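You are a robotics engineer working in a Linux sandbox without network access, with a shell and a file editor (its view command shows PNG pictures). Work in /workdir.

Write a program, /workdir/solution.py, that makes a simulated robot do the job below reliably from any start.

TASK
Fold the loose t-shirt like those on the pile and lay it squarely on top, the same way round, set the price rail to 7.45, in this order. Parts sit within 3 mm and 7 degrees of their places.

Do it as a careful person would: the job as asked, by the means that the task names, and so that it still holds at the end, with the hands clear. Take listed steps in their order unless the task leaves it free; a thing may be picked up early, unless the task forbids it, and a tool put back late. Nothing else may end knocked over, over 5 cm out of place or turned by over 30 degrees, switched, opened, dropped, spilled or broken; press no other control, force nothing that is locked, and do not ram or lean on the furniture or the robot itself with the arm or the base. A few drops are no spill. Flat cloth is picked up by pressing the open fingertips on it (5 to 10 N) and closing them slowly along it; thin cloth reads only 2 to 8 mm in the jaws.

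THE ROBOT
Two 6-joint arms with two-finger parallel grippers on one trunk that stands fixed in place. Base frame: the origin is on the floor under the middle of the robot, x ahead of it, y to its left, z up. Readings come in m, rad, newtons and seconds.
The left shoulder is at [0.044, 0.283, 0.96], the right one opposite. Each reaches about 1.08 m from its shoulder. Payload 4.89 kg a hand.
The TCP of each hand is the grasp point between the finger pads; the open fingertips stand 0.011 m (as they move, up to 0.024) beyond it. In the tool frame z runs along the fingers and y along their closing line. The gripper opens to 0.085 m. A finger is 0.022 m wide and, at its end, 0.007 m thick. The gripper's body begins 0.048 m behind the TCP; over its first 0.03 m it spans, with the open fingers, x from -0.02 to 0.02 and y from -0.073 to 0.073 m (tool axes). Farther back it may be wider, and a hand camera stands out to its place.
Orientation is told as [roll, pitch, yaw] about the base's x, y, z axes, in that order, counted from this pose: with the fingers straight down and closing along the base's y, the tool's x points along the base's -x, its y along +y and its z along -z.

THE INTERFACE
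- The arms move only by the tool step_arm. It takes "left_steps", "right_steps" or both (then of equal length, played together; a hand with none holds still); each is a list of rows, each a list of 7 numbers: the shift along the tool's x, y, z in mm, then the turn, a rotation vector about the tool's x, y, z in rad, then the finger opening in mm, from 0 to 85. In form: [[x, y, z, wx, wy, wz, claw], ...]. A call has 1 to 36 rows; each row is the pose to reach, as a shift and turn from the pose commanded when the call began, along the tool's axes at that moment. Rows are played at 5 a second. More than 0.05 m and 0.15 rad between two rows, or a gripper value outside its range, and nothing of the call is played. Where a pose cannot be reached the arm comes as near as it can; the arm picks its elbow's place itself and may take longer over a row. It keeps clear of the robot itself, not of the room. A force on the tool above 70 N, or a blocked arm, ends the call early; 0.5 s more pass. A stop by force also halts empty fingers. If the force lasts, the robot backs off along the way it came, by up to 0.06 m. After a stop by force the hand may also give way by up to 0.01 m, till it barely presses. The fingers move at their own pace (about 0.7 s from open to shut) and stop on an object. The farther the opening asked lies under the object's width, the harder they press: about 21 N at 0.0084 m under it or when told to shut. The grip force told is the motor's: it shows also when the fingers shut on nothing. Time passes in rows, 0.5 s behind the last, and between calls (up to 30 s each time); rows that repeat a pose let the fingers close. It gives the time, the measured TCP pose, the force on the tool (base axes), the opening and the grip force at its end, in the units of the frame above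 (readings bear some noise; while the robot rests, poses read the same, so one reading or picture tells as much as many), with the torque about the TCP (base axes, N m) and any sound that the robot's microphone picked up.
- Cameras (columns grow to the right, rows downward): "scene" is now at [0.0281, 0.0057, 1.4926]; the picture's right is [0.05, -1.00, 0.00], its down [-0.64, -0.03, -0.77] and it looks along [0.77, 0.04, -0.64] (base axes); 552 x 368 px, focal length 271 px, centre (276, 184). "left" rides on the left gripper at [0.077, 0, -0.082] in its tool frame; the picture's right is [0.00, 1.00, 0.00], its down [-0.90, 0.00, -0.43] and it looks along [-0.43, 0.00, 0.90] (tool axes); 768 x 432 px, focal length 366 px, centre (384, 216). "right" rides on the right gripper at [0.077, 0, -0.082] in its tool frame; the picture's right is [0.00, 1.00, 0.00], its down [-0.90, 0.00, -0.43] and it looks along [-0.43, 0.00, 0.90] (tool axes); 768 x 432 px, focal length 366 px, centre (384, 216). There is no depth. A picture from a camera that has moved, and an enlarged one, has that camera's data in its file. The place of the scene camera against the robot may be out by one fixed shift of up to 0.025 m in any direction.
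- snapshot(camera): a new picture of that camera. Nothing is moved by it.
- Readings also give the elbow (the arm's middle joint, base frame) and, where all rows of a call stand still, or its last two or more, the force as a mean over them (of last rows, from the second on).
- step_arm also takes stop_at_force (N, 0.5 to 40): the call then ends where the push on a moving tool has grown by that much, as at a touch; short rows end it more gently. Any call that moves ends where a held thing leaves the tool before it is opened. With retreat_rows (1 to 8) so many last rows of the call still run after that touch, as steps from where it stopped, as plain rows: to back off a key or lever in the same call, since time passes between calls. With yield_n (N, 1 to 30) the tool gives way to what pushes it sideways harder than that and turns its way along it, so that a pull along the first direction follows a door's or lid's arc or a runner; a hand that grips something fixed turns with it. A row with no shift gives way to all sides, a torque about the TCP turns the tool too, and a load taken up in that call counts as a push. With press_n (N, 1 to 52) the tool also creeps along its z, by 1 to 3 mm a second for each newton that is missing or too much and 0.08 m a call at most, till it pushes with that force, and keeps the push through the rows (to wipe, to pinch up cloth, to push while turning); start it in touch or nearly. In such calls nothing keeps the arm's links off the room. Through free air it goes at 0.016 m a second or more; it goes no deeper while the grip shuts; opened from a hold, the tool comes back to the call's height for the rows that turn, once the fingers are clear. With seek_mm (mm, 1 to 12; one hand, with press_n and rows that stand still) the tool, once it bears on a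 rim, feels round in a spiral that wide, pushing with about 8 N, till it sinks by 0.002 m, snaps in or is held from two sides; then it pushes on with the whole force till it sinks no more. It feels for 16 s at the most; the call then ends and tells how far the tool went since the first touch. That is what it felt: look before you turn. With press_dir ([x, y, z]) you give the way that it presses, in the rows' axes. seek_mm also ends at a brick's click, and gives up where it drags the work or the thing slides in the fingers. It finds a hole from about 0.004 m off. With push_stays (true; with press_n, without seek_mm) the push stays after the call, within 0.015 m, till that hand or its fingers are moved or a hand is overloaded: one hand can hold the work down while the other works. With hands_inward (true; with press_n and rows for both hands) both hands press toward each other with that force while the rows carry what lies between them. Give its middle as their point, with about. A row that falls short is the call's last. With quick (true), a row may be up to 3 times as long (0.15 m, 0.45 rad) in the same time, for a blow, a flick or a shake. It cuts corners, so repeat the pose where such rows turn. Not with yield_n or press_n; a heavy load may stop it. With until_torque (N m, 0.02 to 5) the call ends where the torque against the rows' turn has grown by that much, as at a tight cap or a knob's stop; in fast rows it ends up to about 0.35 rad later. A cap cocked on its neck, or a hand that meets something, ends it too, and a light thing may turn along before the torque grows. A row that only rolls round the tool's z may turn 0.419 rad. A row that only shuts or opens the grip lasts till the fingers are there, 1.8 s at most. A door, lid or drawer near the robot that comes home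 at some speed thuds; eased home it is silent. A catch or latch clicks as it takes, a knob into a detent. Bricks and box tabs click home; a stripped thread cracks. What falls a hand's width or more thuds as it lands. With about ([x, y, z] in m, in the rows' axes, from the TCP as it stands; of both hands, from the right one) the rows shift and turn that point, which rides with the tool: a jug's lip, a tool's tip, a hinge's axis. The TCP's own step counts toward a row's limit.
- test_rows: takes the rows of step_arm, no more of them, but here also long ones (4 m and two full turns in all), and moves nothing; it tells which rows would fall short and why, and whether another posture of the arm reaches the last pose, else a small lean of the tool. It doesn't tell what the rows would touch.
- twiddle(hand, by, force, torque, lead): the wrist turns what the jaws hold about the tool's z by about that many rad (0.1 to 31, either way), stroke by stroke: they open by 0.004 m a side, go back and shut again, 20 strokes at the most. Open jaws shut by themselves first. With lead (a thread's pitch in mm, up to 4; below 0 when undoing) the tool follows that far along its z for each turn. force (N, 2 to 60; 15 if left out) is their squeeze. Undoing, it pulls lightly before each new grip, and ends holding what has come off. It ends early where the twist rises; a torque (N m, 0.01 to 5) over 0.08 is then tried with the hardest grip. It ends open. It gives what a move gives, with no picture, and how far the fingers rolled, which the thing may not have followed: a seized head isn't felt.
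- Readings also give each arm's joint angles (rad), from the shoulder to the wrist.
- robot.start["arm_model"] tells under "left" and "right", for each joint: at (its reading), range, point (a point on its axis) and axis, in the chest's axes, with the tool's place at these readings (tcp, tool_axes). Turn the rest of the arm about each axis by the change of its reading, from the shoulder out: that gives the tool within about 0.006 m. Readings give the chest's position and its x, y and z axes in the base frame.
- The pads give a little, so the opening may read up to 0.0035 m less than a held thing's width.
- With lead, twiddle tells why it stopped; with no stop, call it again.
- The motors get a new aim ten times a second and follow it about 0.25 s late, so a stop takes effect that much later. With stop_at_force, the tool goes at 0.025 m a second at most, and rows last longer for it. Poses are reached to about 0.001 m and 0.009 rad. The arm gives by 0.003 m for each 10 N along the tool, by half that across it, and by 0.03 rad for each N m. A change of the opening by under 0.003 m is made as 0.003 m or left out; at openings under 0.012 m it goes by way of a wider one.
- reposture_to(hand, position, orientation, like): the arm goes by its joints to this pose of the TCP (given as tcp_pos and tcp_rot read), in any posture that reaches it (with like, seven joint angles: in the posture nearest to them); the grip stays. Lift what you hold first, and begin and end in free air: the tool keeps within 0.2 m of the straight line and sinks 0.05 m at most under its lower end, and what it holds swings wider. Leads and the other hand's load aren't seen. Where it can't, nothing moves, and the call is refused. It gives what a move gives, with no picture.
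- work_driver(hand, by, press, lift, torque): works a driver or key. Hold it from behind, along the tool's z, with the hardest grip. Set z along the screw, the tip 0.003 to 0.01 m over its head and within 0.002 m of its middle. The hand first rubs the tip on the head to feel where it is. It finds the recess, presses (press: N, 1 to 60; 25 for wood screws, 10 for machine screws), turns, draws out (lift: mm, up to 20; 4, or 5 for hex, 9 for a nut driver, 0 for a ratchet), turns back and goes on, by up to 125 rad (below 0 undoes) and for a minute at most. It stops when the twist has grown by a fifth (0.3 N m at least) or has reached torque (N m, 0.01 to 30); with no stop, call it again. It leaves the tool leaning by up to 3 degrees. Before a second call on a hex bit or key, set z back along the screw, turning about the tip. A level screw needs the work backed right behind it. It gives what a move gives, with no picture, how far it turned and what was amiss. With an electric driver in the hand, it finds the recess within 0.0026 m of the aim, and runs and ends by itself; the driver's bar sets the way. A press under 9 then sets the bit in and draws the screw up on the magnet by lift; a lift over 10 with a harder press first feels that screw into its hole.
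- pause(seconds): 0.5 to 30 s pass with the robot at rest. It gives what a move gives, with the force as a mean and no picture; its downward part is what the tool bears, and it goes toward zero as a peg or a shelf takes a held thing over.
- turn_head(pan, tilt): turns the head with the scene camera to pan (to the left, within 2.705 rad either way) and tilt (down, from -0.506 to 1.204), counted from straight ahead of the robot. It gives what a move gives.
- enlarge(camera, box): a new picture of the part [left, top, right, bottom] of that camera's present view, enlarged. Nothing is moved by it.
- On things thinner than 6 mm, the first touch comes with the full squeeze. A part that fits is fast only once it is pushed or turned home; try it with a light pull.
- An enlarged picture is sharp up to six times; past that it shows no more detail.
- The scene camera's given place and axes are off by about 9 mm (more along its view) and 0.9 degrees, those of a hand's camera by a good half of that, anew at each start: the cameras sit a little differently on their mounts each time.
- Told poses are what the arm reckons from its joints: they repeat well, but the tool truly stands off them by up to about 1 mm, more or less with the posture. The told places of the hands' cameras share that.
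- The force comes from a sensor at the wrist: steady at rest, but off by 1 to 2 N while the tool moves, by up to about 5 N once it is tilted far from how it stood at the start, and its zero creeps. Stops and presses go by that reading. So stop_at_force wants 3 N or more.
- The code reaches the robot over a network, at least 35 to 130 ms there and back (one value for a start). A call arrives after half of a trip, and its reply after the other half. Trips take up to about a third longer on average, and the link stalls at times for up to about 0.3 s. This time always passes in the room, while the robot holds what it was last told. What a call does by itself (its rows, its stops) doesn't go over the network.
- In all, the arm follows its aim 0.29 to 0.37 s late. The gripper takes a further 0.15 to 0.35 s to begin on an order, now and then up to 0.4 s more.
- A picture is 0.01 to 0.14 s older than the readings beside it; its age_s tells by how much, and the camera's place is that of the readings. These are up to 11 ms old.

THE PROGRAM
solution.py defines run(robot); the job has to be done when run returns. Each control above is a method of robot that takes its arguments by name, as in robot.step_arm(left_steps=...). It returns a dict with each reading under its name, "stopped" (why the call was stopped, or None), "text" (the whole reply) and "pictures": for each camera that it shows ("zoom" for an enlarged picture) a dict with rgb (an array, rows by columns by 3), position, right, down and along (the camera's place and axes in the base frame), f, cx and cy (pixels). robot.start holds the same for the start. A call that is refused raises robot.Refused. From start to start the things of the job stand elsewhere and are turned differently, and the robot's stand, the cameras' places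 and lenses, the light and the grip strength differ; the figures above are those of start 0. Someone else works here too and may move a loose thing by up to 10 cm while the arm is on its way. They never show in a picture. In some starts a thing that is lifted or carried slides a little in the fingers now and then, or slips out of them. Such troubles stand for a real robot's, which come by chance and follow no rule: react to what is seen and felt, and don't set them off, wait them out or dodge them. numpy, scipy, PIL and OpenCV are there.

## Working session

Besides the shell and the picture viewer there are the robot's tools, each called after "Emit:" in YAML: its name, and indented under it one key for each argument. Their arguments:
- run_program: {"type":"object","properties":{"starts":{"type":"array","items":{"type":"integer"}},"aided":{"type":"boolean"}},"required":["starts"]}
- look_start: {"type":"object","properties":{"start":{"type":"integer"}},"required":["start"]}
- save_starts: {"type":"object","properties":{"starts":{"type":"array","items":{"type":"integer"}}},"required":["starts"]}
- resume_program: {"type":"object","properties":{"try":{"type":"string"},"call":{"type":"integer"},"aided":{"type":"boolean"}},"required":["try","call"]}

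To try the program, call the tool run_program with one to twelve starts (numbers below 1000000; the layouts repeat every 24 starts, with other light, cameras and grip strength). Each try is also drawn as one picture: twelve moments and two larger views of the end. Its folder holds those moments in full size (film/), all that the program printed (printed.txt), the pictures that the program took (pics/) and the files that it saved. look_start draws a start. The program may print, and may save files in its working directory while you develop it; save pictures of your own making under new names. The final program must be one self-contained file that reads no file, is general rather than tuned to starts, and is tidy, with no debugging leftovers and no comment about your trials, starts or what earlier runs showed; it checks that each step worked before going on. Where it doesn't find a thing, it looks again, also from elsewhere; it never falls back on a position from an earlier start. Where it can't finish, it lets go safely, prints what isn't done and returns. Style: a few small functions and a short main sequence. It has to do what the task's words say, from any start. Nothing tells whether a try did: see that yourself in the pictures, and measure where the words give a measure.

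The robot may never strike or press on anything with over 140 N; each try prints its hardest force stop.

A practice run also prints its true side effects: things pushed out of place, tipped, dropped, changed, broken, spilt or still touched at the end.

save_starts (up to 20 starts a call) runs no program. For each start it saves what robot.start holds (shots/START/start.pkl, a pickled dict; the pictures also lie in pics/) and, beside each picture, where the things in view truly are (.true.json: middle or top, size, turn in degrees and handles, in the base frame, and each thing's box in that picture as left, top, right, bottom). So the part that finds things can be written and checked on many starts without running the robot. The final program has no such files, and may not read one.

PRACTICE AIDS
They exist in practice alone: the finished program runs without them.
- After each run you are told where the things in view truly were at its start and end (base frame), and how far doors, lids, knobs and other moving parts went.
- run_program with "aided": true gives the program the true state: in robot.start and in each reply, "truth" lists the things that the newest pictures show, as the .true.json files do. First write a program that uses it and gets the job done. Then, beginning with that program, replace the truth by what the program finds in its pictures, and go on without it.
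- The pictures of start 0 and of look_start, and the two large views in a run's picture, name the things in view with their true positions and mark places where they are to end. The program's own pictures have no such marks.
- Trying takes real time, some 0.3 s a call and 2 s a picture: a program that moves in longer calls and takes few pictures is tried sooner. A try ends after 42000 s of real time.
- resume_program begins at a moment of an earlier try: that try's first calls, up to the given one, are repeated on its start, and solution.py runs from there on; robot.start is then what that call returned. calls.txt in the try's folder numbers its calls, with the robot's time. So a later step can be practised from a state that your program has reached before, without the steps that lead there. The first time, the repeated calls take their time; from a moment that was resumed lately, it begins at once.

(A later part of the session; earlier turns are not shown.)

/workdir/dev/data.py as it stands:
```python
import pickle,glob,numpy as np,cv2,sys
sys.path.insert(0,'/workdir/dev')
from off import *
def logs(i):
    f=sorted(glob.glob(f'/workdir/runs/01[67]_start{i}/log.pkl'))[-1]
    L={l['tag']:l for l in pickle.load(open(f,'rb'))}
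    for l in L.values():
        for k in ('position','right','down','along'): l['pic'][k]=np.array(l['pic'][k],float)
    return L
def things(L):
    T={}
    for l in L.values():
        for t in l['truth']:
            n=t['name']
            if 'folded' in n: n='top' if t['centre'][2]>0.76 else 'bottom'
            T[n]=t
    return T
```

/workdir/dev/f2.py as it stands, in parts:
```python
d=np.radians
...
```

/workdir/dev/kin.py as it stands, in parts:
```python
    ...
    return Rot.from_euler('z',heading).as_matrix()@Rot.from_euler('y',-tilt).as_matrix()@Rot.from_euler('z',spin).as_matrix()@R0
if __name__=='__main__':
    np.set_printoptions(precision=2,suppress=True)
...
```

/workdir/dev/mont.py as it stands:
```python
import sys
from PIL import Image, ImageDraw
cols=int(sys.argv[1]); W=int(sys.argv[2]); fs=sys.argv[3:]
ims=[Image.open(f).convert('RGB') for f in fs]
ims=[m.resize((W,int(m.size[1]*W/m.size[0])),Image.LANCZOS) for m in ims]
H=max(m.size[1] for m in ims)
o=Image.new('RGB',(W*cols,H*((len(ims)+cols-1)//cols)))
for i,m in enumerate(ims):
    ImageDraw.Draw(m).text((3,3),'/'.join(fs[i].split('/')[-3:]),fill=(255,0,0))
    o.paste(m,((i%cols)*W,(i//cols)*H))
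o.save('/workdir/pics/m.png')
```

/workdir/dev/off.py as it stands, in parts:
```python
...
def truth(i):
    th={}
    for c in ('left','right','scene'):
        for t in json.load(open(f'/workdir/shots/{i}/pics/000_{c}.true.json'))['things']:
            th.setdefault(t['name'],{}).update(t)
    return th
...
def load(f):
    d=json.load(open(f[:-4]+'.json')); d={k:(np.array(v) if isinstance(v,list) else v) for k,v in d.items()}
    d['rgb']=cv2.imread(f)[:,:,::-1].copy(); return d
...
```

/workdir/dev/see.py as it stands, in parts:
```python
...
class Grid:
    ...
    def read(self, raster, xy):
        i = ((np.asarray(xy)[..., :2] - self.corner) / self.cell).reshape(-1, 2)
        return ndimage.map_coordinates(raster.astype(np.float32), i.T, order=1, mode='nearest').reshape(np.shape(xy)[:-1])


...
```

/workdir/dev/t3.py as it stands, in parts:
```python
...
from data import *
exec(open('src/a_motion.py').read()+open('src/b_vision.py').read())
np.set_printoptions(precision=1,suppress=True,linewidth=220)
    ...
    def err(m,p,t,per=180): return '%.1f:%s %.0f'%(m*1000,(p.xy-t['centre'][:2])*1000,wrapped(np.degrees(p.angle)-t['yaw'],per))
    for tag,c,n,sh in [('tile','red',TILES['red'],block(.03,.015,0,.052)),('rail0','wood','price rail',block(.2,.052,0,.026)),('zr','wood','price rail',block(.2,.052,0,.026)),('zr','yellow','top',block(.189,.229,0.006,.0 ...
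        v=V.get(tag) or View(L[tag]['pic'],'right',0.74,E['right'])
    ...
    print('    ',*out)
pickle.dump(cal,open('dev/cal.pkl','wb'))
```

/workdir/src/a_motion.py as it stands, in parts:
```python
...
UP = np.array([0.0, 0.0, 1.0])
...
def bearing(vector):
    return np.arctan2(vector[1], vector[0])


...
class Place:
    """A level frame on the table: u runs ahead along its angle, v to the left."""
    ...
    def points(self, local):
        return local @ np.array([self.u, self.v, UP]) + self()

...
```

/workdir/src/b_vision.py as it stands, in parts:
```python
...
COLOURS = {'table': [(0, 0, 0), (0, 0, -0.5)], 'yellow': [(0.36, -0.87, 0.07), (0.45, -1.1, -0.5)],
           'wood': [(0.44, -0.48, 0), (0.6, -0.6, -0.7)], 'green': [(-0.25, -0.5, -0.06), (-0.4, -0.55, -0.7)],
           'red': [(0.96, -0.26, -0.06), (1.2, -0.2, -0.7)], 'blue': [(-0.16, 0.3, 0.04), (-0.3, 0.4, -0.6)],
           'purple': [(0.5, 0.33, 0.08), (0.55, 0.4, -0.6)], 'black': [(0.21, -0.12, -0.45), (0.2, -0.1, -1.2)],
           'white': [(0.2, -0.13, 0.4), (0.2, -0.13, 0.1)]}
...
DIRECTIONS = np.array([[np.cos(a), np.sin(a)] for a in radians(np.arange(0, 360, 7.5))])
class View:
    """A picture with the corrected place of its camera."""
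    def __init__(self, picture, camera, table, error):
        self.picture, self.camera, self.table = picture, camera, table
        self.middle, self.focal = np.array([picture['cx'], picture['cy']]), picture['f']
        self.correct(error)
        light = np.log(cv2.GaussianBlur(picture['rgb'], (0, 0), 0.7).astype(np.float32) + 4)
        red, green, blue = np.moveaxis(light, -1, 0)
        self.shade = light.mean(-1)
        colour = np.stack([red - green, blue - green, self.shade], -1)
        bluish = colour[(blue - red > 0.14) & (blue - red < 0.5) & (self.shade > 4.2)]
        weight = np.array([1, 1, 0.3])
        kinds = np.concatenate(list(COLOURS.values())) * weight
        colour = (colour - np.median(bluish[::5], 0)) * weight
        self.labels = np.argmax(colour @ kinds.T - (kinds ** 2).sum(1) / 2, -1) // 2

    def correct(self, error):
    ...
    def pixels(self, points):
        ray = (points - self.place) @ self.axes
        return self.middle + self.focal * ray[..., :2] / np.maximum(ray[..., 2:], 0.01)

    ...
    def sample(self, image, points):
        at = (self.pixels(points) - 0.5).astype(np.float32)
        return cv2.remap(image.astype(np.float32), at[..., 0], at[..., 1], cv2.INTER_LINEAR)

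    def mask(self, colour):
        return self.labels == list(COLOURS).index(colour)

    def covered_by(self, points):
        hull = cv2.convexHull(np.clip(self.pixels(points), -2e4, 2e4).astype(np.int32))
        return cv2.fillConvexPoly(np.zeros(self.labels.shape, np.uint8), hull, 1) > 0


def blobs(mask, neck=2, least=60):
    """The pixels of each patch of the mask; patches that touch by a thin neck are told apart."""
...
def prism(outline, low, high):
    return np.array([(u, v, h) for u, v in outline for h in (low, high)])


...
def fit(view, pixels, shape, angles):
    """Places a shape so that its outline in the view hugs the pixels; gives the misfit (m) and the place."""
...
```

View /workdir/pics/m.png

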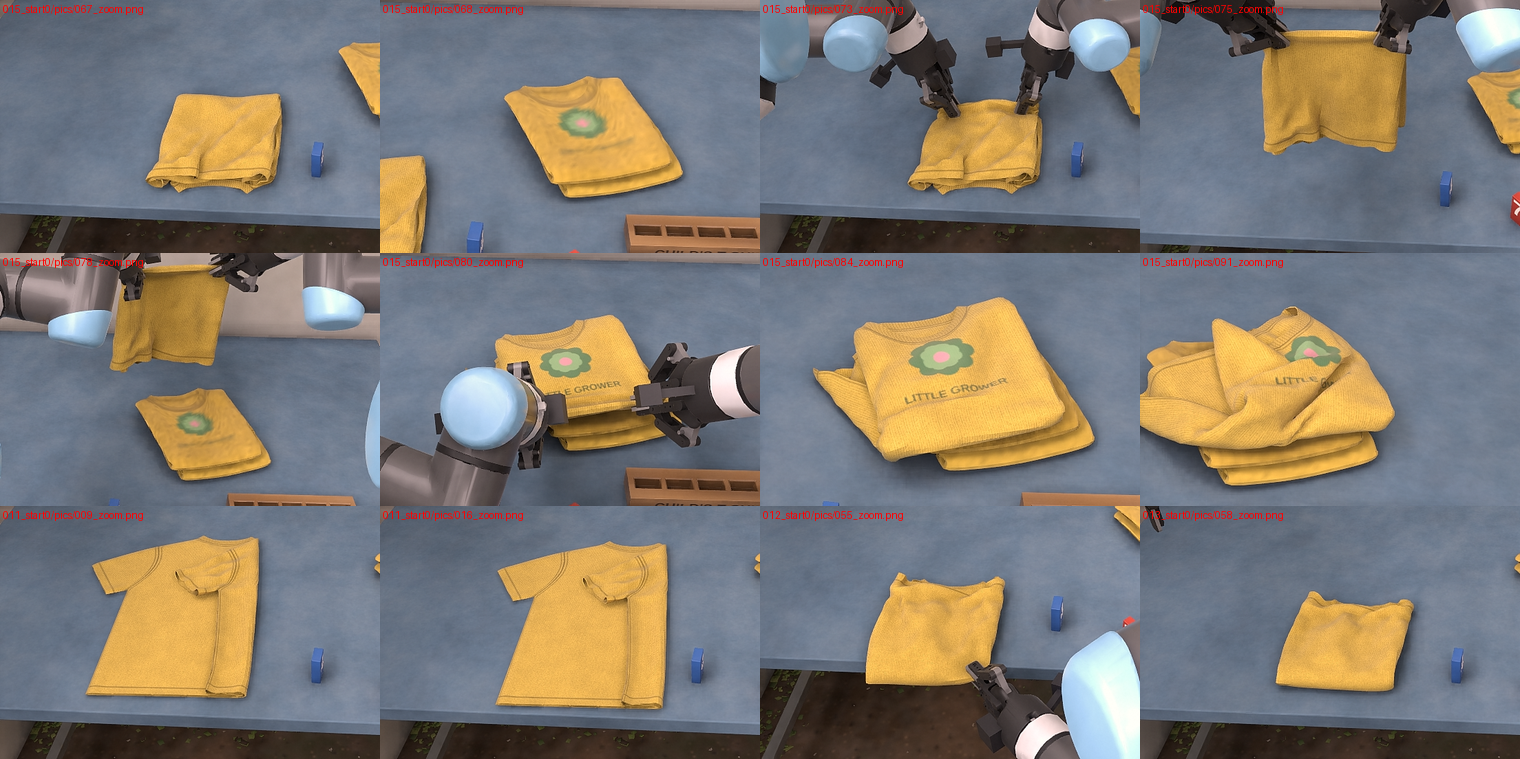

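```bash
cd /workdir; cat > dev/t4.py <<'E'
import sys,time; sys.path.insert(0,'dev')
from data import *
exec(open('src/a_motion.py').read()+open('src/b_vision.py').read())
cal=pickle.load(open('dev/cal.pkl','rb'))
ims=[]
for i in range(8):
    L=logs(i); T=things(L); E,ed=cal[i]
    v=View(L['zr']['pic'],'scene',0.74,E['scene'])
    t=T['top']; P=Place(t['centre'],radians(t['yaw']+90))
    U,Vv=np.meshgrid(np.arange(0.17,-0.19,-0.001),np.arange(0.18,-0.18,-0.001),indexing='ij')
    pts=P.points(np.stack([U,Vv,np.full_like(U,0.036)],-1))
    im=np.clip(v.sample(v.picture['rgb'],pts),0,255).astype(np.uint8)
    m=v.sample(v.mask('yellow'),pts)>0.5
    im[m^ndimage.binary_erosion(m)]=(255,0,255)
    cv2.rectangle(im,(180-94,170-114),(180+94,170+114),(255,255,255),1)
    b=T['bottom']; cv2.putText(im,'%d %d %s'%(i,t['yaw']+90,t['size']),(2,12),0,0.4,(255,255,255))
    ims.append(im)
cv2.imwrite('pics/m.png',np.vstack([np.hstack(ims[:4]),np.hstack(ims[4:])])[:,:,::-1])
E
python3 dev/t4.py
```

```text
(no output)
```

View /workdir/pics/m.png

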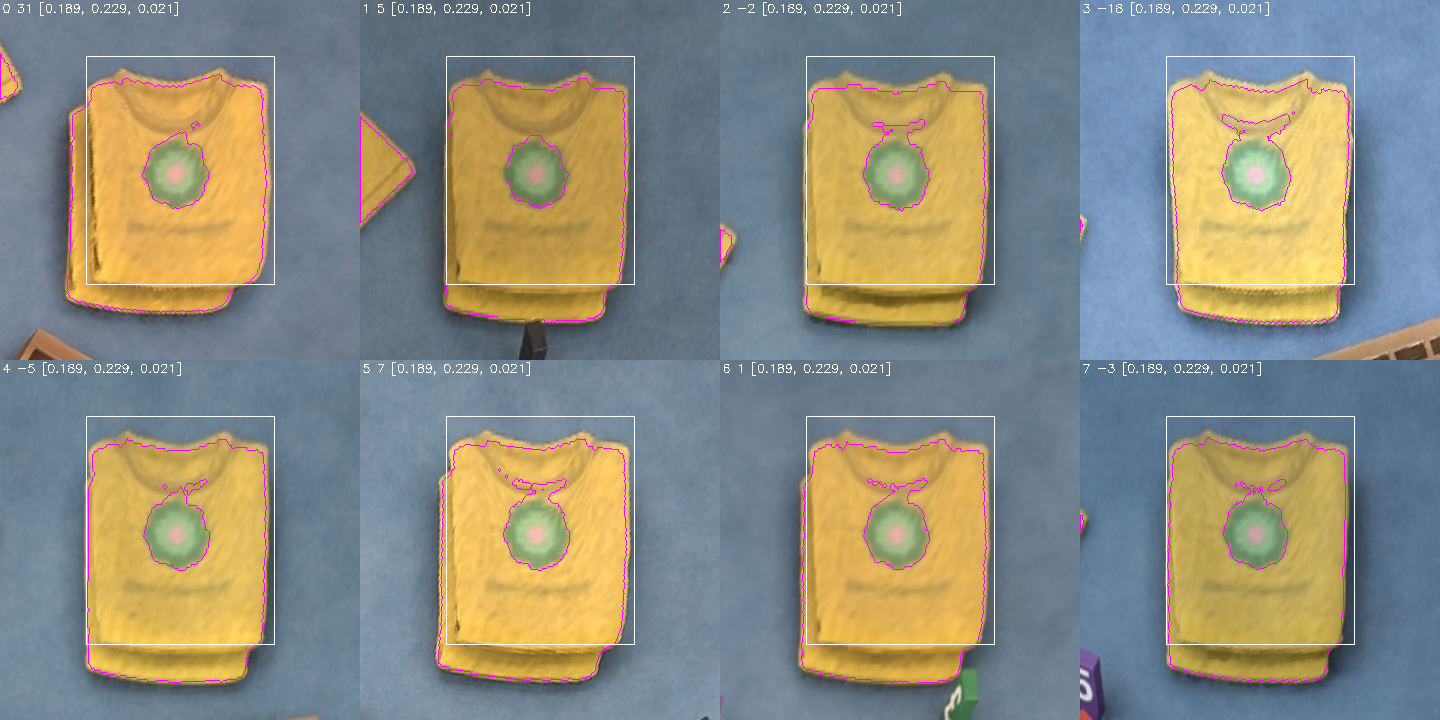

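```bash
cd /workdir; python3 - <<'E'
s=open('src/b_vision.py').read()
s=s.replace("""        self.labels = np.argmax(colour @ kinds.T - (kinds ** 2).sum(1) / 2, -1) // 2
""","""        likeness = colour @ kinds.T - (kinds ** 2).sum(1) / 2
        self.likeness = dict(zip(COLOURS, np.moveaxis(np.maximum(likeness[..., ::2], likeness[..., 1::2]), -1, 0)))
        self.best = likeness.max(-1)
""")
s=s.replace("""        return self.labels == list(COLOURS).index(colour)
""","""        \"\"\"Where the colour shows, up to the middle of its blurred edge against the table.\"\"\"
        core = ndimage.binary_opening(self.likeness[colour] == self.best)
        return core | ndimage.binary_dilation(core, iterations=3, mask=self.likeness[colour] > self.likeness['table'])
""")
s=s.replace("self.labels.shape","self.shade.shape")
open('src/b_vision.py','w').write(s)
E
cat > dev/t5.py <<'E'
import sys,time; sys.path.insert(0,'dev')
from data import *
exec(open('src/a_motion.py').read()+open('src/b_vision.py').read())
np.set_printoptions(precision=4,suppress=True,linewidth=220)
cal=pickle.load(open('dev/cal.pkl','rb'))
D=[]
HALF=[(0,0.1665),(0.249,0.204),(0.340,0.259),(0.408,0.138),(0.45,0.052)]
OPEN=prism(HALF+[(u,-v) for u,v in HALF],0.001,0.003)
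for i in range(12):
    L=logs(i); T=things(L); E,ed=cal[i]
    v=View(L['zr']['pic'],'scene',0.74,E['scene'])
    P=[Place(T[n]['centre'],radians(T[n]['yaw']+90)) for n in ('top','bottom')]
    b=min(blobs(v.mask('yellow'),3),key=lambda b:np.linalg.norm(b.mean(0)-v.pixels(P[0]())))
    D.append((v,b,P))
    v=View(L['zl']['pic'],'scene',0.74,E['scene']); m,p=fit(v,blobs(v.mask('yellow'),3)[0],OPEN,[0]); oc=np.array(T['yellow t-shirt']['own_corners'])[:,:2]
    print(i,v.shade.shape,v.focal,'%.1f %s %s'%(m*1000,(p(0,-0.1665)[:2]-oc[0])*1000,(p(.34,.259)[:2]-oc[2])*1000), (P[0].xy-P[1].xy)*1000,np.degrees(P[0].angle-P[1].angle))
x0=np.array([(0.114,0.05,0.028),(0.10,0.088,0.028),(0,0.092,0.033),(-0.105,0.088,0.033),(-0.114,0.06,0.033)]).ravel()
def shape(x):
    h=x.reshape(-1,3); h=np.vstack([h,h*[1,-1,1]]); return h,h-[0,0,0.021]
def res(x):
    t,b=shape(x)
    return np.concatenate([(x-x0)/0.003]+[(v.pixels(np.vstack([P[0].points(t),P[1].points(b)]))@DIRECTIONS.T).max(0)-(px@DIRECTIONS.T).max(0)-0.3 for v,px,P in D])
r=least_squares(res,x0,loss='soft_l1'); print(r.x.reshape(-1,3),np.abs(r.fun).mean())
S=np.vstack(shape(r.x))
for v,px,P in D:
    m,p=fit(v,px,S,radians([-30,0,30])); print('%.1f'%(m*1000),(p.xy-P[0].xy)*1000,(p.xy-(P[0].xy+P[1].xy)/2)*1000,np.degrees(p.angle-P[0].angle))
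E
python3 dev/t5.py
```

```text
0 (368, 552) 689.3 1.0 [0.8745 0.954 ] [-5.9024  7.595 ] [4. 2.] 1.9999999999999964
1 (368, 552) 686.7 1.7 [ 1.9761 -1.7448] [-3.9273  7.813 ] [-1. -5.] 3.0
2 (368, 552) 689.7 1.4 [ 2.1097 -0.3496] [-4.2389  6.7493] [ 2. -1.] 3.0
3 (368, 552) 686.4 1.4 [1.8604 0.404 ] [-6.8973  9.4185] [ 2. -5.] 3.000000000000001
4 (368, 552) 687.0 1.5 [ 2.1217 -0.8792] [-5.4849  6.5891] [2. 1.] 3.0000000000000004
5 (368, 552) 690.0 2.1 [ 2.0946 -0.4743] [-2.0903 12.4062] [ 0. -8.] 3.0000000000000004
6 (368, 552) 687.6 1.6 [ 3.0704 -1.8346] [-4.9225  6.7869] [ 2. -3.] 3.0000000000000004
7 (368, 552) 690.1 1.6 [ 3.9788 -0.4526] [-3.8945  7.4245] [2. 0.] 3.0000000000000004
8 (368, 552) 691.0 1.5 [ 2.4512 -1.138 ] [-5.4163  5.0441] [ 1. -9.] 2.999999999999998
9 (368, 552) 687.5 1.5 [2.0322 0.4968] [-3.5982  6.8888] [ 1. -3.] 2.0
10 (368, 552) 693.0 1.5 [2.2414 1.0045] [-3.5589  9.2722] [ 3. -1.] 2.0000000000000027
11 (368, 552) 687.9 1.4 [ 3.9249 -1.0143] [-3.8337  6.2927] [ 2. -2.] 3.000000000000001
[[ 0.1097  0.0501  0.0271]
 [ 0.0877  0.0882  0.0318]
 [-0.012   0.0926  0.0337]
 [-0.1046  0.0836  0.0265]
 [-0.1156  0.0624  0.027 ]] 0.8576006126067648
1.4 [-2.324   0.3129] [-0.324   1.3129] -0.8510313096692776
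1.1 [-1.7742  3.0357] [-2.2742  0.5357] -2.288073628510264
1.1 [-1.7707  2.9172] [-0.7707  2.4172] -1.8379056667523552
1.0 [0.9346 3.8843] [1.9346 1.3843] -2.655966905095595
1.2 [-1.5329  2.7522] [-0.5329  3.2522] -1.8899199922556336
1.5 [-1.8254  1.2365] [-1.8254 -2.7635] -1.6723626235701776
1.4 [-2.409   1.9608] [-1.409   0.4608] -1.7476551271944394
1.2 [-0.7442  3.804 ] [0.2558 3.804 ] -2.575420238760552
1.4 [-1.3919 -0.044 ] [-0.8919 -4.544 ] -0.5615871803423261
1.3 [-1.1862  2.1747] [-0.6862  0.6747] -1.6884821981496005
1.6 [-2.866   1.4599] [-1.366   0.9599] -0.8453121529189805
1.5 [-1.4836  0.5534] [-0.4836 -0.4466] -1.392526903214946
```

```bash
cd /workdir; cat > dev/t6.py <<'E'
import sys,time; sys.path.insert(0,'dev')
from data import *
exec(open('src/a_motion.py').read()+open('src/b_vision.py').read())
np.set_printoptions(precision=4,suppress=True,linewidth=220)
cal=pickle.load(open('dev/cal.pkl','rb'))
HALF=[(0,0.1665),(0.249,0.204),(0.340,0.259),(0.408,0.138),(0.45,0.052)]
acc=0
for i in range(12):
    L=logs(i); T=things(L); E,ed=cal[i]
    t=T['yellow t-shirt']; oc=np.array(t['own_corners'])[:,:2]; o=(oc[0]+oc[1])/2; P=Place(o,bearing(t['neck'][:2]-o))
    print((oc-o)@np.array([P.u[:2],P.v[:2]]).T.round(4).tolist() if 0 else ((oc-o)@np.array([P.u[:2],P.v[:2]]).T).ravel(),np.linalg.norm(t['neck'][:2]-o))
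    v=View(L['zl']['pic'],'scene',0.74,E['scene'])
    U,Vv=np.meshgrid(np.arange(0.48,-0.03,-0.0007),np.arange(0.3,-0.3,-0.0007),indexing='ij')
    pts=P.points(np.stack([U,Vv,np.full_like(U,0.002)],-1))
    acc=acc+v.sample(v.picture['rgb'],pts)/12
im=acc.astype(np.uint8)
for u,v in HALF:
    for s in (1,-1): cv2.circle(im,(int((0.3-s*v)/0.0007),int((0.48-u)/0.0007)),3,(255,0,0),-1)
cv2.imwrite('pics/m.png',im[:,:,::-1])
E
python3 dev/t6.py
```

```text
[ 0.0001 -0.1666 -0.0001  0.1666  0.3462  0.2523  0.3462 -0.252 ] 0.4342766975097788
[-0.     -0.1665  0.      0.1665  0.3461  0.2514  0.3462 -0.2525] 0.4346176480540108
[ 0.0004 -0.1665 -0.0004  0.1665  0.3462  0.2525  0.3469 -0.2526] 0.4345647247534021
[ 0.0001 -0.1667 -0.0001  0.1667  0.347   0.2532  0.3469 -0.2515] 0.4351784116888153
[ 0.     -0.1665 -0.      0.1665  0.3463  0.2523  0.3468 -0.2517] 0.434548616382563
[-0.0005 -0.1667  0.0005  0.1667  0.3453  0.2453  0.3457 -0.2522] 0.43343886535473486
[-0.0002 -0.1661  0.0002  0.1661  0.3466  0.2523  0.3468 -0.252 ] 0.4347254880956488
[-0.0004 -0.1665  0.0004  0.1665  0.3466  0.2521  0.3456 -0.252 ] 0.4341039622026043
[-0.0002 -0.1666  0.0002  0.1666  0.347   0.2527  0.3466 -0.2527] 0.43485227376662056
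[-0.0001 -0.1667  0.0001  0.1667  0.3465  0.2521  0.3463 -0.2524] 0.4344838892295088
[ 0.0003 -0.1665 -0.0003  0.1665  0.3466  0.2523  0.3461 -0.2521] 0.43443440241306863
[ 0.0001 -0.1665 -0.0001  0.1665  0.3466  0.2527  0.3474 -0.2523] 0.4345025891752544
```

View /workdir/pics/m.png

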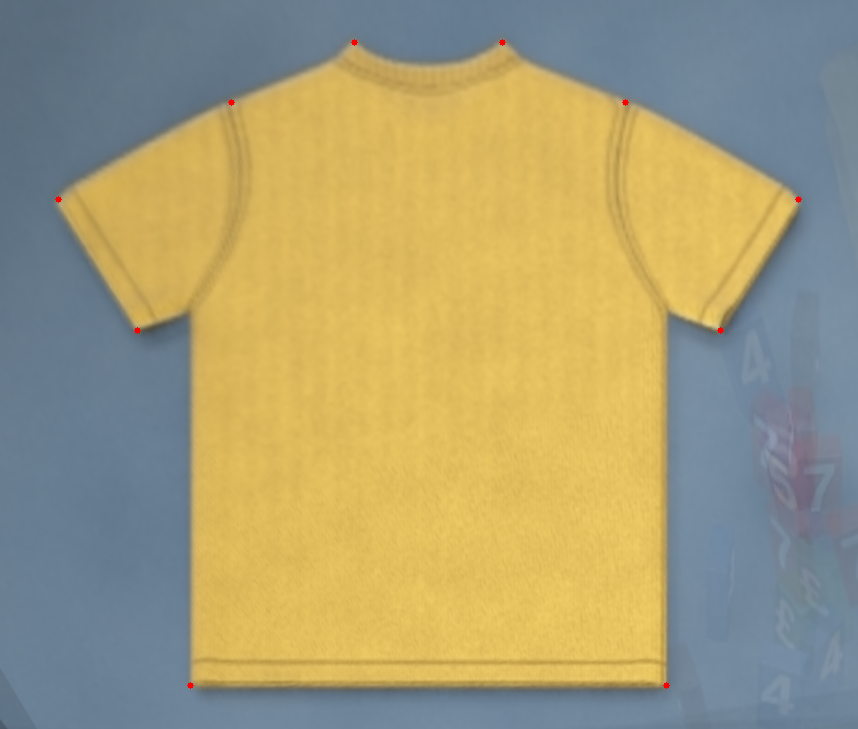

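```bash
cd /workdir; cat > dev/t7.py <<'E'
import sys,time; sys.path.insert(0,'dev')
from data import *
exec(open('src/a_motion.py').read()+open('src/b_vision.py').read())
cal=pickle.load(open('dev/cal.pkl','rb'))
rows=[]
for tag in ('v1','zr','v2','tile'):
  ims=[]
  for i in range(12):
    L=logs(i); T=things(L); E,ed=cal[i]; cam='scene' if tag[0]=='z' else 'right'
    v=View(L[tag]['pic'],cam,0.74,E[cam]); c=v.pixels(np.array(T['black point tile']['centre'])-0.74*UP)
    k=2 if tag!='tile' else 1
    M=np.array([[k,0,60-k*c[0]],[0,k,60-k*c[1]]],float)
    im=cv2.warpAffine(v.picture['rgb'],M,(120,120)); m=cv2.warpAffine(v.mask('black').astype(np.uint8),M,(120,120),flags=cv2.INTER_NEAREST)>0
    im[m^ndimage.binary_erosion(m)]=(255,0,255); ims.append(im)
  rows.append(np.hstack(ims))
cv2.imwrite('pics/m.png',np.vstack(rows)[:,:,::-1])
E
python3 dev/t7.py
```

```text
(no output)
```

View /workdir/pics/m.png

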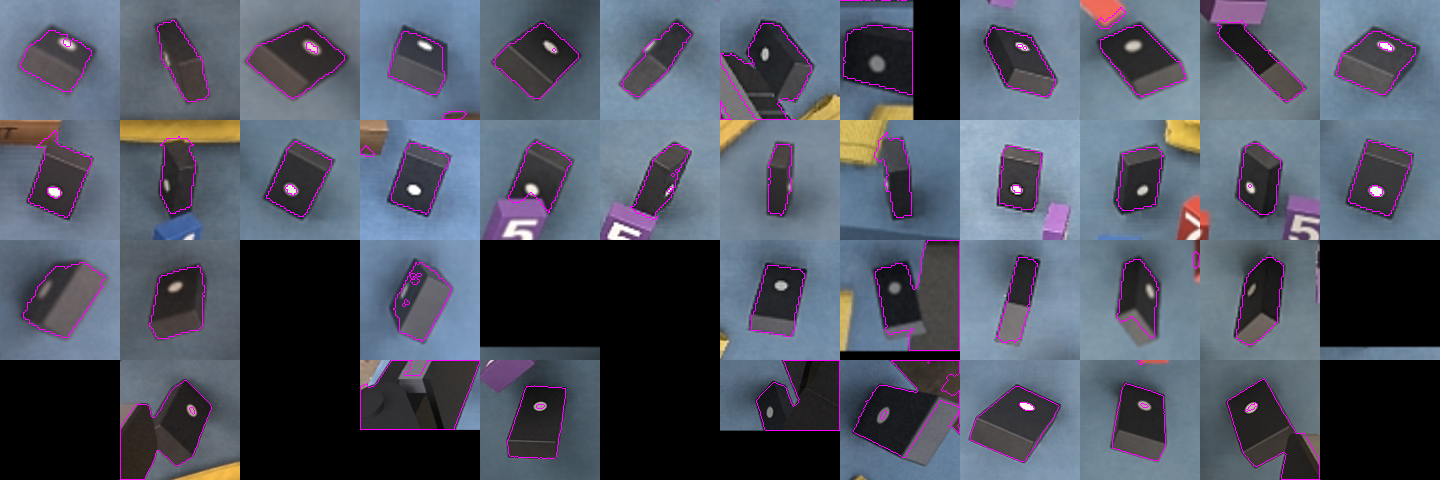

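```bash
cd /workdir; sed -i "s/,('zr','yellow','top',block(.189,.229,0.006,.036))//" dev/t3.py; time python3 dev/t3.py
```

```text
0 | 0.5970 -0.547 | 0.8:[-1.2  0.2] 0 | 0.6:[-0.6 -0.1] -0 | 1.2:[-0.3 -0.4] 0 | 1.0 [0.9 1. ] [-5.9  7.6]
     1.7:1/-1 1.3:1/-1 2.8:0/7 2.4:1/14 1.1:0/-1 1.6:1/-6 1.0:1/-4 1.1:4/-24 1.0:1/1 0.7:0/2
1 | 0.5990 -0.447 | 0.8:[-1.1  0.5] 0 | 1.0:[-0.7  0. ] -0 | 1.4:[0.9 0.4] 1 | 1.7 [ 2.  -1.7] [-3.9  7.8]
     2.1:1/-1 0.9:1/2 2.2:1/-1 0.9:1/-1 1.2:1/1 1.4:1/-2 1.2:2/-1 1.6:5/-4 0.8:0/2 0.7:1/2
2 | 0.5990 -0.597 | 0.9:[-0.2  0.4] 0 | 0.8:[-0.1  0.3] 0 | 1.5:[ 0.8 -0.4] 1 | 1.4 [ 2.1 -0.3] [-4.2  6.7]
     2.4:0/1 1.2:1/1 2.7:1/2 2.3:0/-1 1.4:0/1 5.1:9/-7 1.2:1/3 2.8:1/-20 1.1:1/1 0.7:2/3
3 | 0.6490 -0.447 | 0.7:[-0.4  0.3] -0 | 0.6:[ 0.2 -0.1] -0 | 1.5:[1.3 0.1] 1 | 1.4 [1.9 0.4] [-6.9  9.4]
     1.4:0/1 1.4:1/-1 2.6:1/0 0.9:1/1 1.9:1/-1 0.8:3/-1 0.9:1/2 2.9:1/-28 1.4:2/-4 1.2:1/-3
4 | 0.5990 -0.549 | 0.5:[-1.  -0.1] 1 | 0.4:[0.2 1. ] -0 | 1.3:[0.1 0.2] -0 | 1.5 [ 2.1 -0.9] [-5.5  6.6]
     1.3:1/-1 0.6:1/-0 1.8:0/-1 1.2:0/-1 0.9:0/1 0.7:2/1 0.8:3/4 2.9:0/-20 0.7:1/1 0.5:1/4
5 | 0.5990 -0.549 | 0.6:[-0.7  0.7] -0 | 0.6:[-0.2 -0. ] -0 | 1.1:[ 0.6 -1.1] 0 | 2.1 [ 2.1 -0.5] [-2.1 12.4]
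     1.5:0/-2 1.6:1/-3 2.6:2/2 1.4:1/-3 1.2:1/1 0.7:2/-3 1.1:0/2 1.5:3/4 1.0:1/3 1.3:1/2
6 | 0.5990 -0.547 | 0.4:[ 0.4 -0.8] -2 | 0.7:[ 0.2 -0. ] -0 | 1.5:[ 0.9 -0.8] 1 | 1.6 [ 3.1 -1.8] [-4.9  6.8]
     1.3:1/-1 0.8:0/0 3.0:502/-26 1.4:0/1 1.3:1/1 1.2:3/2 0.9:3/5 2.8:1/3 1.2:0/2 1.8:0/1
7 | 0.5990 -0.449 | 0.9:[-0.2  0.8] 0 | 1.1:[0.6 0.9] -0 | 2.8:[1.8 0.3] -0 | 1.6 [ 4.  -0.5] [-3.9  7.4]
     1.5:1/2 2.0:1/0 10.4:135/19 1.4:1/-3 2.4:1/-4 1.6:1/1 0.7:3/-5 1.4:4/9 1.4:1/4 0.9:3/-4
8 | 0.5990 -0.549 | 0.7:[-0.  -0.8] 0 | 0.6:[ 1.  -0.7] -0 | 1.1:[ 1.1 -1.1] 0 | 1.5 [ 2.5 -1.1] [-5.4  5. ]
     1.4:2/-2 1.5:1/1 2.1:0/-7 1.3:1/5 1.3:1/2 0.7:3/4 1.4:1/-1 2.4:1/-16 1.0:1/3 1.3:1/1
9 | 0.5990 -0.449 | 0.9:[-0.5 -0.8] 0 | 0.9:[-0.1  0.2] -0 | 1.4:[ 0.1 -0.3] 0 | 1.5 [2.  0.5] [-3.6  6.9]
     1.4:0/-0 1.3:0/-1 2.8:0/-11 1.8:1/-1 0.9:0/0 0.5:2/-0 1.0:0/-4 2.4:0/10 1.1:1/2 0.9:1/-1
10 | 0.6490 -0.447 | 0.7:[0.1 0.3] -0 | 0.6:[0.8 0.1] 0 | 1.5:[ 1.6 -0.3] 1 | 1.5 [2.2 1. ] [-3.6  9.3]
     1.1:1/2 1.6:1/-3 1.2:2/-3 2.2:1/-0 1.4:1/-1 0.8:3/-0 1.1:1/3 2.1:0/-13 1.4:0/14 1.4:1/5
11 | 0.5990 -0.547 | 0.8:[ 0.8 -0.2] 0 | 0.5:[ 0.9 -0.2] 0 | 1.2:[ 1.4 -0.1] 0 | 1.4 [ 3.9 -1. ] [-3.8  6.3]
     0.9:1/-0 1.6:2/-2 2.7:1/2 0.7:1/0 0.9:1/0 0.7:2/-2 0.8:1/-2 2.8:1/21 0.9:1/-4 0.7:2/-1
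real	1m0.144s
user	0m53.694s
sys	0m2.368s
```

```bash
cd /workdir; python3 - <<'E'
import sys; sys.path.insert(0,'dev')
from data import *
L=logs(1)
for k,l in L.items(): print(k,{a:np.round(b,3) for a,b in l['pic'].items() if a!='rgb'},[x for x in l if x not in('pic','truth')])
import cv2
cv2.imwrite('pics/a.png',L['v1']['pic']['rgb'][:,:,::-1]); cv2.imwrite('pics/b.png',L['tile']['pic']['rgb'][:,:,::-1]);cv2.imwrite('pics/c.png',L['rail0']['pic']['rgb'][:,:,::-1]);cv2.imwrite('pics/d.png',logs(0)['rail0']['pic']['rgb'][:,:,::-1])
E
python3 dev/mont.py 2 700 pics/a.png pics/b.png pics/c.png pics/d.png; cat dev/e11.py | head -40
```

```text
v1 {'position': array([ 0.543, -0.249,  1.162]), 'right': array([0.001, 1.   , 0.   ]), 'down': array([ 0.903, -0.001,  0.429]), 'along': array([ 0.429, -0.   , -0.903]), 'f': np.float64(365.5), 'cx': np.float64(384.0), 'cy': np.float64(216.0), 'age_s': np.float64(0.099)} ['tag', 'pose']
v2 {'position': array([ 0.74 , -0.356,  1.141]), 'right': array([-1.   ,  0.005,  0.004]), 'down': array([0.006, 0.902, 0.432]), 'along': array([-0.001,  0.432, -0.902]), 'f': np.float64(365.5), 'cx': np.float64(384.0), 'cy': np.float64(216.0), 'age_s': np.float64(0.127)} ['tag', 'pose']
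v4 {'position': array([ 0.836, -0.232,  1.142]), 'right': array([-0.174, -0.985,  0.001]), 'down': array([-0.89 ,  0.158,  0.429]), 'along': array([-0.422,  0.074, -0.903]), 'f': np.float64(365.5), 'cx': np.float64(384.0), 'cy': np.float64(216.0), 'age_s': np.float64(0.123)} ['tag', 'pose']
v5 {'position': array([0.574, 0.049, 1.214]), 'right': array([-0.34 ,  0.94 ,  0.002]), 'down': array([0.747, 0.268, 0.608]), 'along': array([ 0.571,  0.208, -0.794]), 'f': np.float64(365.5), 'cx': np.float64(384.0), 'cy': np.float64(216.0), 'age_s': np.float64(0.101)} ['tag', 'pose']
v6 {'position': array([ 0.63 , -0.199,  1.187]), 'right': array([-0.002,  1.   , -0.   ]), 'down': array([0.814, 0.002, 0.58 ]), 'along': array([ 0.58 ,  0.001, -0.814]), 'f': np.float64(365.5), 'cx': np.float64(384.0), 'cy': np.float64(216.0), 'age_s': np.float64(0.106)} ['tag', 'pose']
v3 {'position': array([ 0.74 , -0.043,  1.141]), 'right': array([ 1.   ,  0.003, -0.003]), 'down': array([ 0.004, -0.902,  0.433]), 'along': array([-0.002, -0.433, -0.902]), 'f': np.float64(365.5), 'cx': np.float64(384.0), 'cy': np.float64(216.0), 'age_s': np.float64(0.123)} ['tag', 'pose']
rail90 {'position': array([ 0.68 , -0.332,  0.954]), 'right': array([-0.99 ,  0.14 ,  0.001]), 'down': array([0.127, 0.894, 0.431]), 'along': array([ 0.059,  0.427, -0.902]), 'f': np.float64(365.5), 'cx': np.float64(384.0), 'cy': np.float64(216.0), 'age_s': np.float64(0.102)} ['tag', 'pose']
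rail0 {'position': array([ 0.767, -0.267,  0.954]), 'right': array([-0.142, -0.99 ,  0.   ]), 'down': array([-0.893,  0.128,  0.432]), 'along': array([-0.428,  0.061, -0.902]), 'f': np.float64(365.5), 'cx': np.float64(384.0), 'cy': np.float64(216.0), 'age_s': np.float64(0.11)} ['tag', 'pose']
tile {'position': array([0.652, 0.025, 0.958]), 'right': array([ 0.277,  0.961, -0.001]), 'down': array([ 0.868, -0.25 ,  0.43 ]), 'along': array([ 0.413, -0.12 , -0.903]), 'f': np.float64(365.5), 'cx': np.float64(384.0), 'cy': np.float64(216.0), 'age_s': np.float64(0.099)} ['tag', 'pose']
scene {'position': array([0.024, 0.009, 1.485]), 'right': array([ 0.08 , -0.997,  0.   ]), 'down': array([-0.686, -0.055, -0.726]), 'along': array([ 0.723,  0.058, -0.688]), 'f': np.float64(211.5), 'cx': np.float64(276.0), 'cy': np.float64(184.0), 'age_s': np.float64(0.129)} ['tag', 'pose']
zl {'position': array([0.024, 0.009, 1.485]), 'right': array([ 0.08 , -0.997,  0.   ]), 'down': array([-0.686, -0.055, -0.726]), 'along': array([ 0.723,  0.058, -0.688]), 'f': np.float64(686.7), 'cx': np.float64(386.4), 'cy': np.float64(201.9), 'age_s': np.float64(0.129)} ['tag']
zr {'position': array([0.024, 0.009, 1.485]), 'right': array([ 0.08 , -0.997,  0.   ]), 'down': array([-0.686, -0.055, -0.726]), 'along': array([ 0.723,  0.058, -0.688]), 'f': np.float64(688.7), 'cx': np.float64(82.2), 'cy': np.float64(172.6), 'age_s': np.float64(0.119)} ['tag']
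import re
def test(b,K):
    a={}
    for h in K[0]:
        p0,r0=b.cmd[h]
        a[h+'_steps']=[[*map(float,r0.T@(k[h][0]-p0)*1000),*map(float,Rot.from_matrix(r0.T@k[h][1]).as_rotvec()),40.] for k in K]
    return b.r.test_rows(**a)['text']
def run(robot):
    b=Bot(robot); first=True
    b.go(step=0.049,left=([0.7,0.6,1.0],lean(d(10),d(10))),right=([0.6,0.0,0.95],lean(d(10),d(30))))
    cuff=np.array([-0.52,0.854]); gl=np.array([0.340,0.259])*0.7+np.array([0.249,0.204])*0.3-cuff*0.010; gr=np.array([0.011,0.1565])
    for a in (0,15,30):
      for y in (0.33,0.28,0.23):
        S=Frame((0,0),d(a)); S=Frame(np.array([0.63,y])-S(0,0.1665)[:2],d(a)); out=[]
        for tr in (20,35,48):
            cl=S(*gl); t0=least_tilt('left',cl,S.a+d(31)); t1=least_tilt('left',S(gl[0],-0.07),S.a-d(31)); K=[]
            for th,up in [(0,0.08)]+[(t,0) for t in np.linspace(0,np.pi,7)]:
                k={}
                for h,g in (('left',gl),('right',gr)):
                    dd=g[1]-0.092; R=lean(S.a+d(31)*np.cos(th),t0+(t1-t0)*th/np.pi) if h=='left' else lean(S.a,d(tr))
                    k[h]=(tcp_for(S(g[0],0.092+dd*np.cos(th),0.85*dd*np.sin(th)+0.002+up),R),R)
                K.append(k)
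            t=test(b,K)
            if first: print(t); first=False
            out.append('%d:%.2f %s'%(tr,stretch('right',*K[1]['right']),re.sub(r'\s+',' ',t)[:70]))
        print(a,y,*out,sep=' | ')
```

View /workdir/pics/m.png

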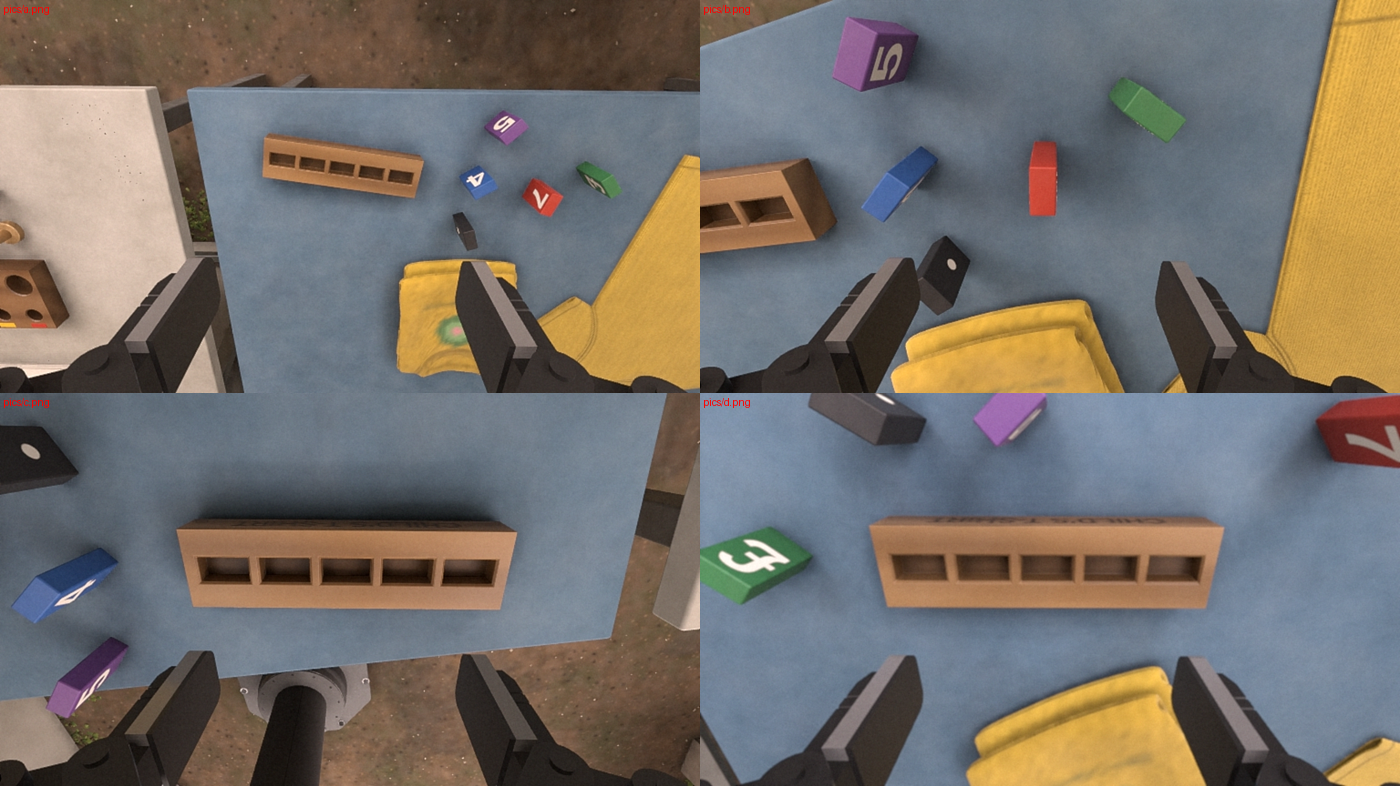

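```bash
cd /workdir; cat > dev/t8.py <<'E'
import sys,time; sys.path.insert(0,'dev')
from data import *
exec(open('src/a_motion.py').read()+open('src/b_vision.py').read())
HALF=[(0,0.1665),(0.263,0.1665),(0.249,0.204),(0.340,0.259),(0.408,0.138),(0.45,0.052)]
OUT=np.array([(u,v,0) for u,v in HALF]+[(u,-v,0) for u,v in HALF[::-1]])
def alltruth(i):
    T={}
    for c in ('left','right','scene'):
        for t in json.load(open(f'/workdir/shots/{i}/pics/000_{c}.true.json'))['things']:
            n=t['name']
            if 'folded' in n: n='top' if t['centre'][2]>0.76 else 'bottom'
            T[n]=t
    if i<12: T.update(things(logs(i)))
    return T
if __name__=='__main__':
  ims=[]
  for i in range(24):
    T=alltruth(i); im=np.full((190,380,3),255,np.uint8); k=300
    px=lambda P:np.stack([(0.66-P[...,1])*k,(1.2-P[...,0])*k],-1).astype(np.int32)
    cv2.line(im,px(np.array([0.6,0])),px(np.array([1.2,0])),(200,200,200))
    t=T['yellow t-shirt']; oc=np.array(t['own_corners'])[:,:2]; o=(oc[0]+oc[1])/2; P=Place(o,bearing(t['neck'][:2]-o))
    cv2.fillPoly(im,[px(P.points(OUT))],(60,200,240))
    for n,t in T.items():
        if 'size' in t and t['centre'][1]>-0.6:
            a,b=t['size'][:2]; Q=Place(t['centre'],radians(t['yaw'])).points(np.array([(a,b,0),(a,-b,0),(-a,-b,0),(-a,b,0)])/2)
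            cv2.fillPoly(im,[px(Q)],(0,0,200) if 'tile' in n else (40,90,150) if 'rail' in n else (0,160,200))
    cv2.putText(im,'%d'%i,(2,14),0,0.5,(0,0,0)); cv2.rectangle(im,(0,0),(379,189),(0,0,0)); ims.append(im)
  cv2.imwrite('pics/m.png',np.vstack([np.hstack(ims[j:j+4]) for j in range(0,24,4)]))
E
python3 dev/t8.py
```

```text
(no output)
```

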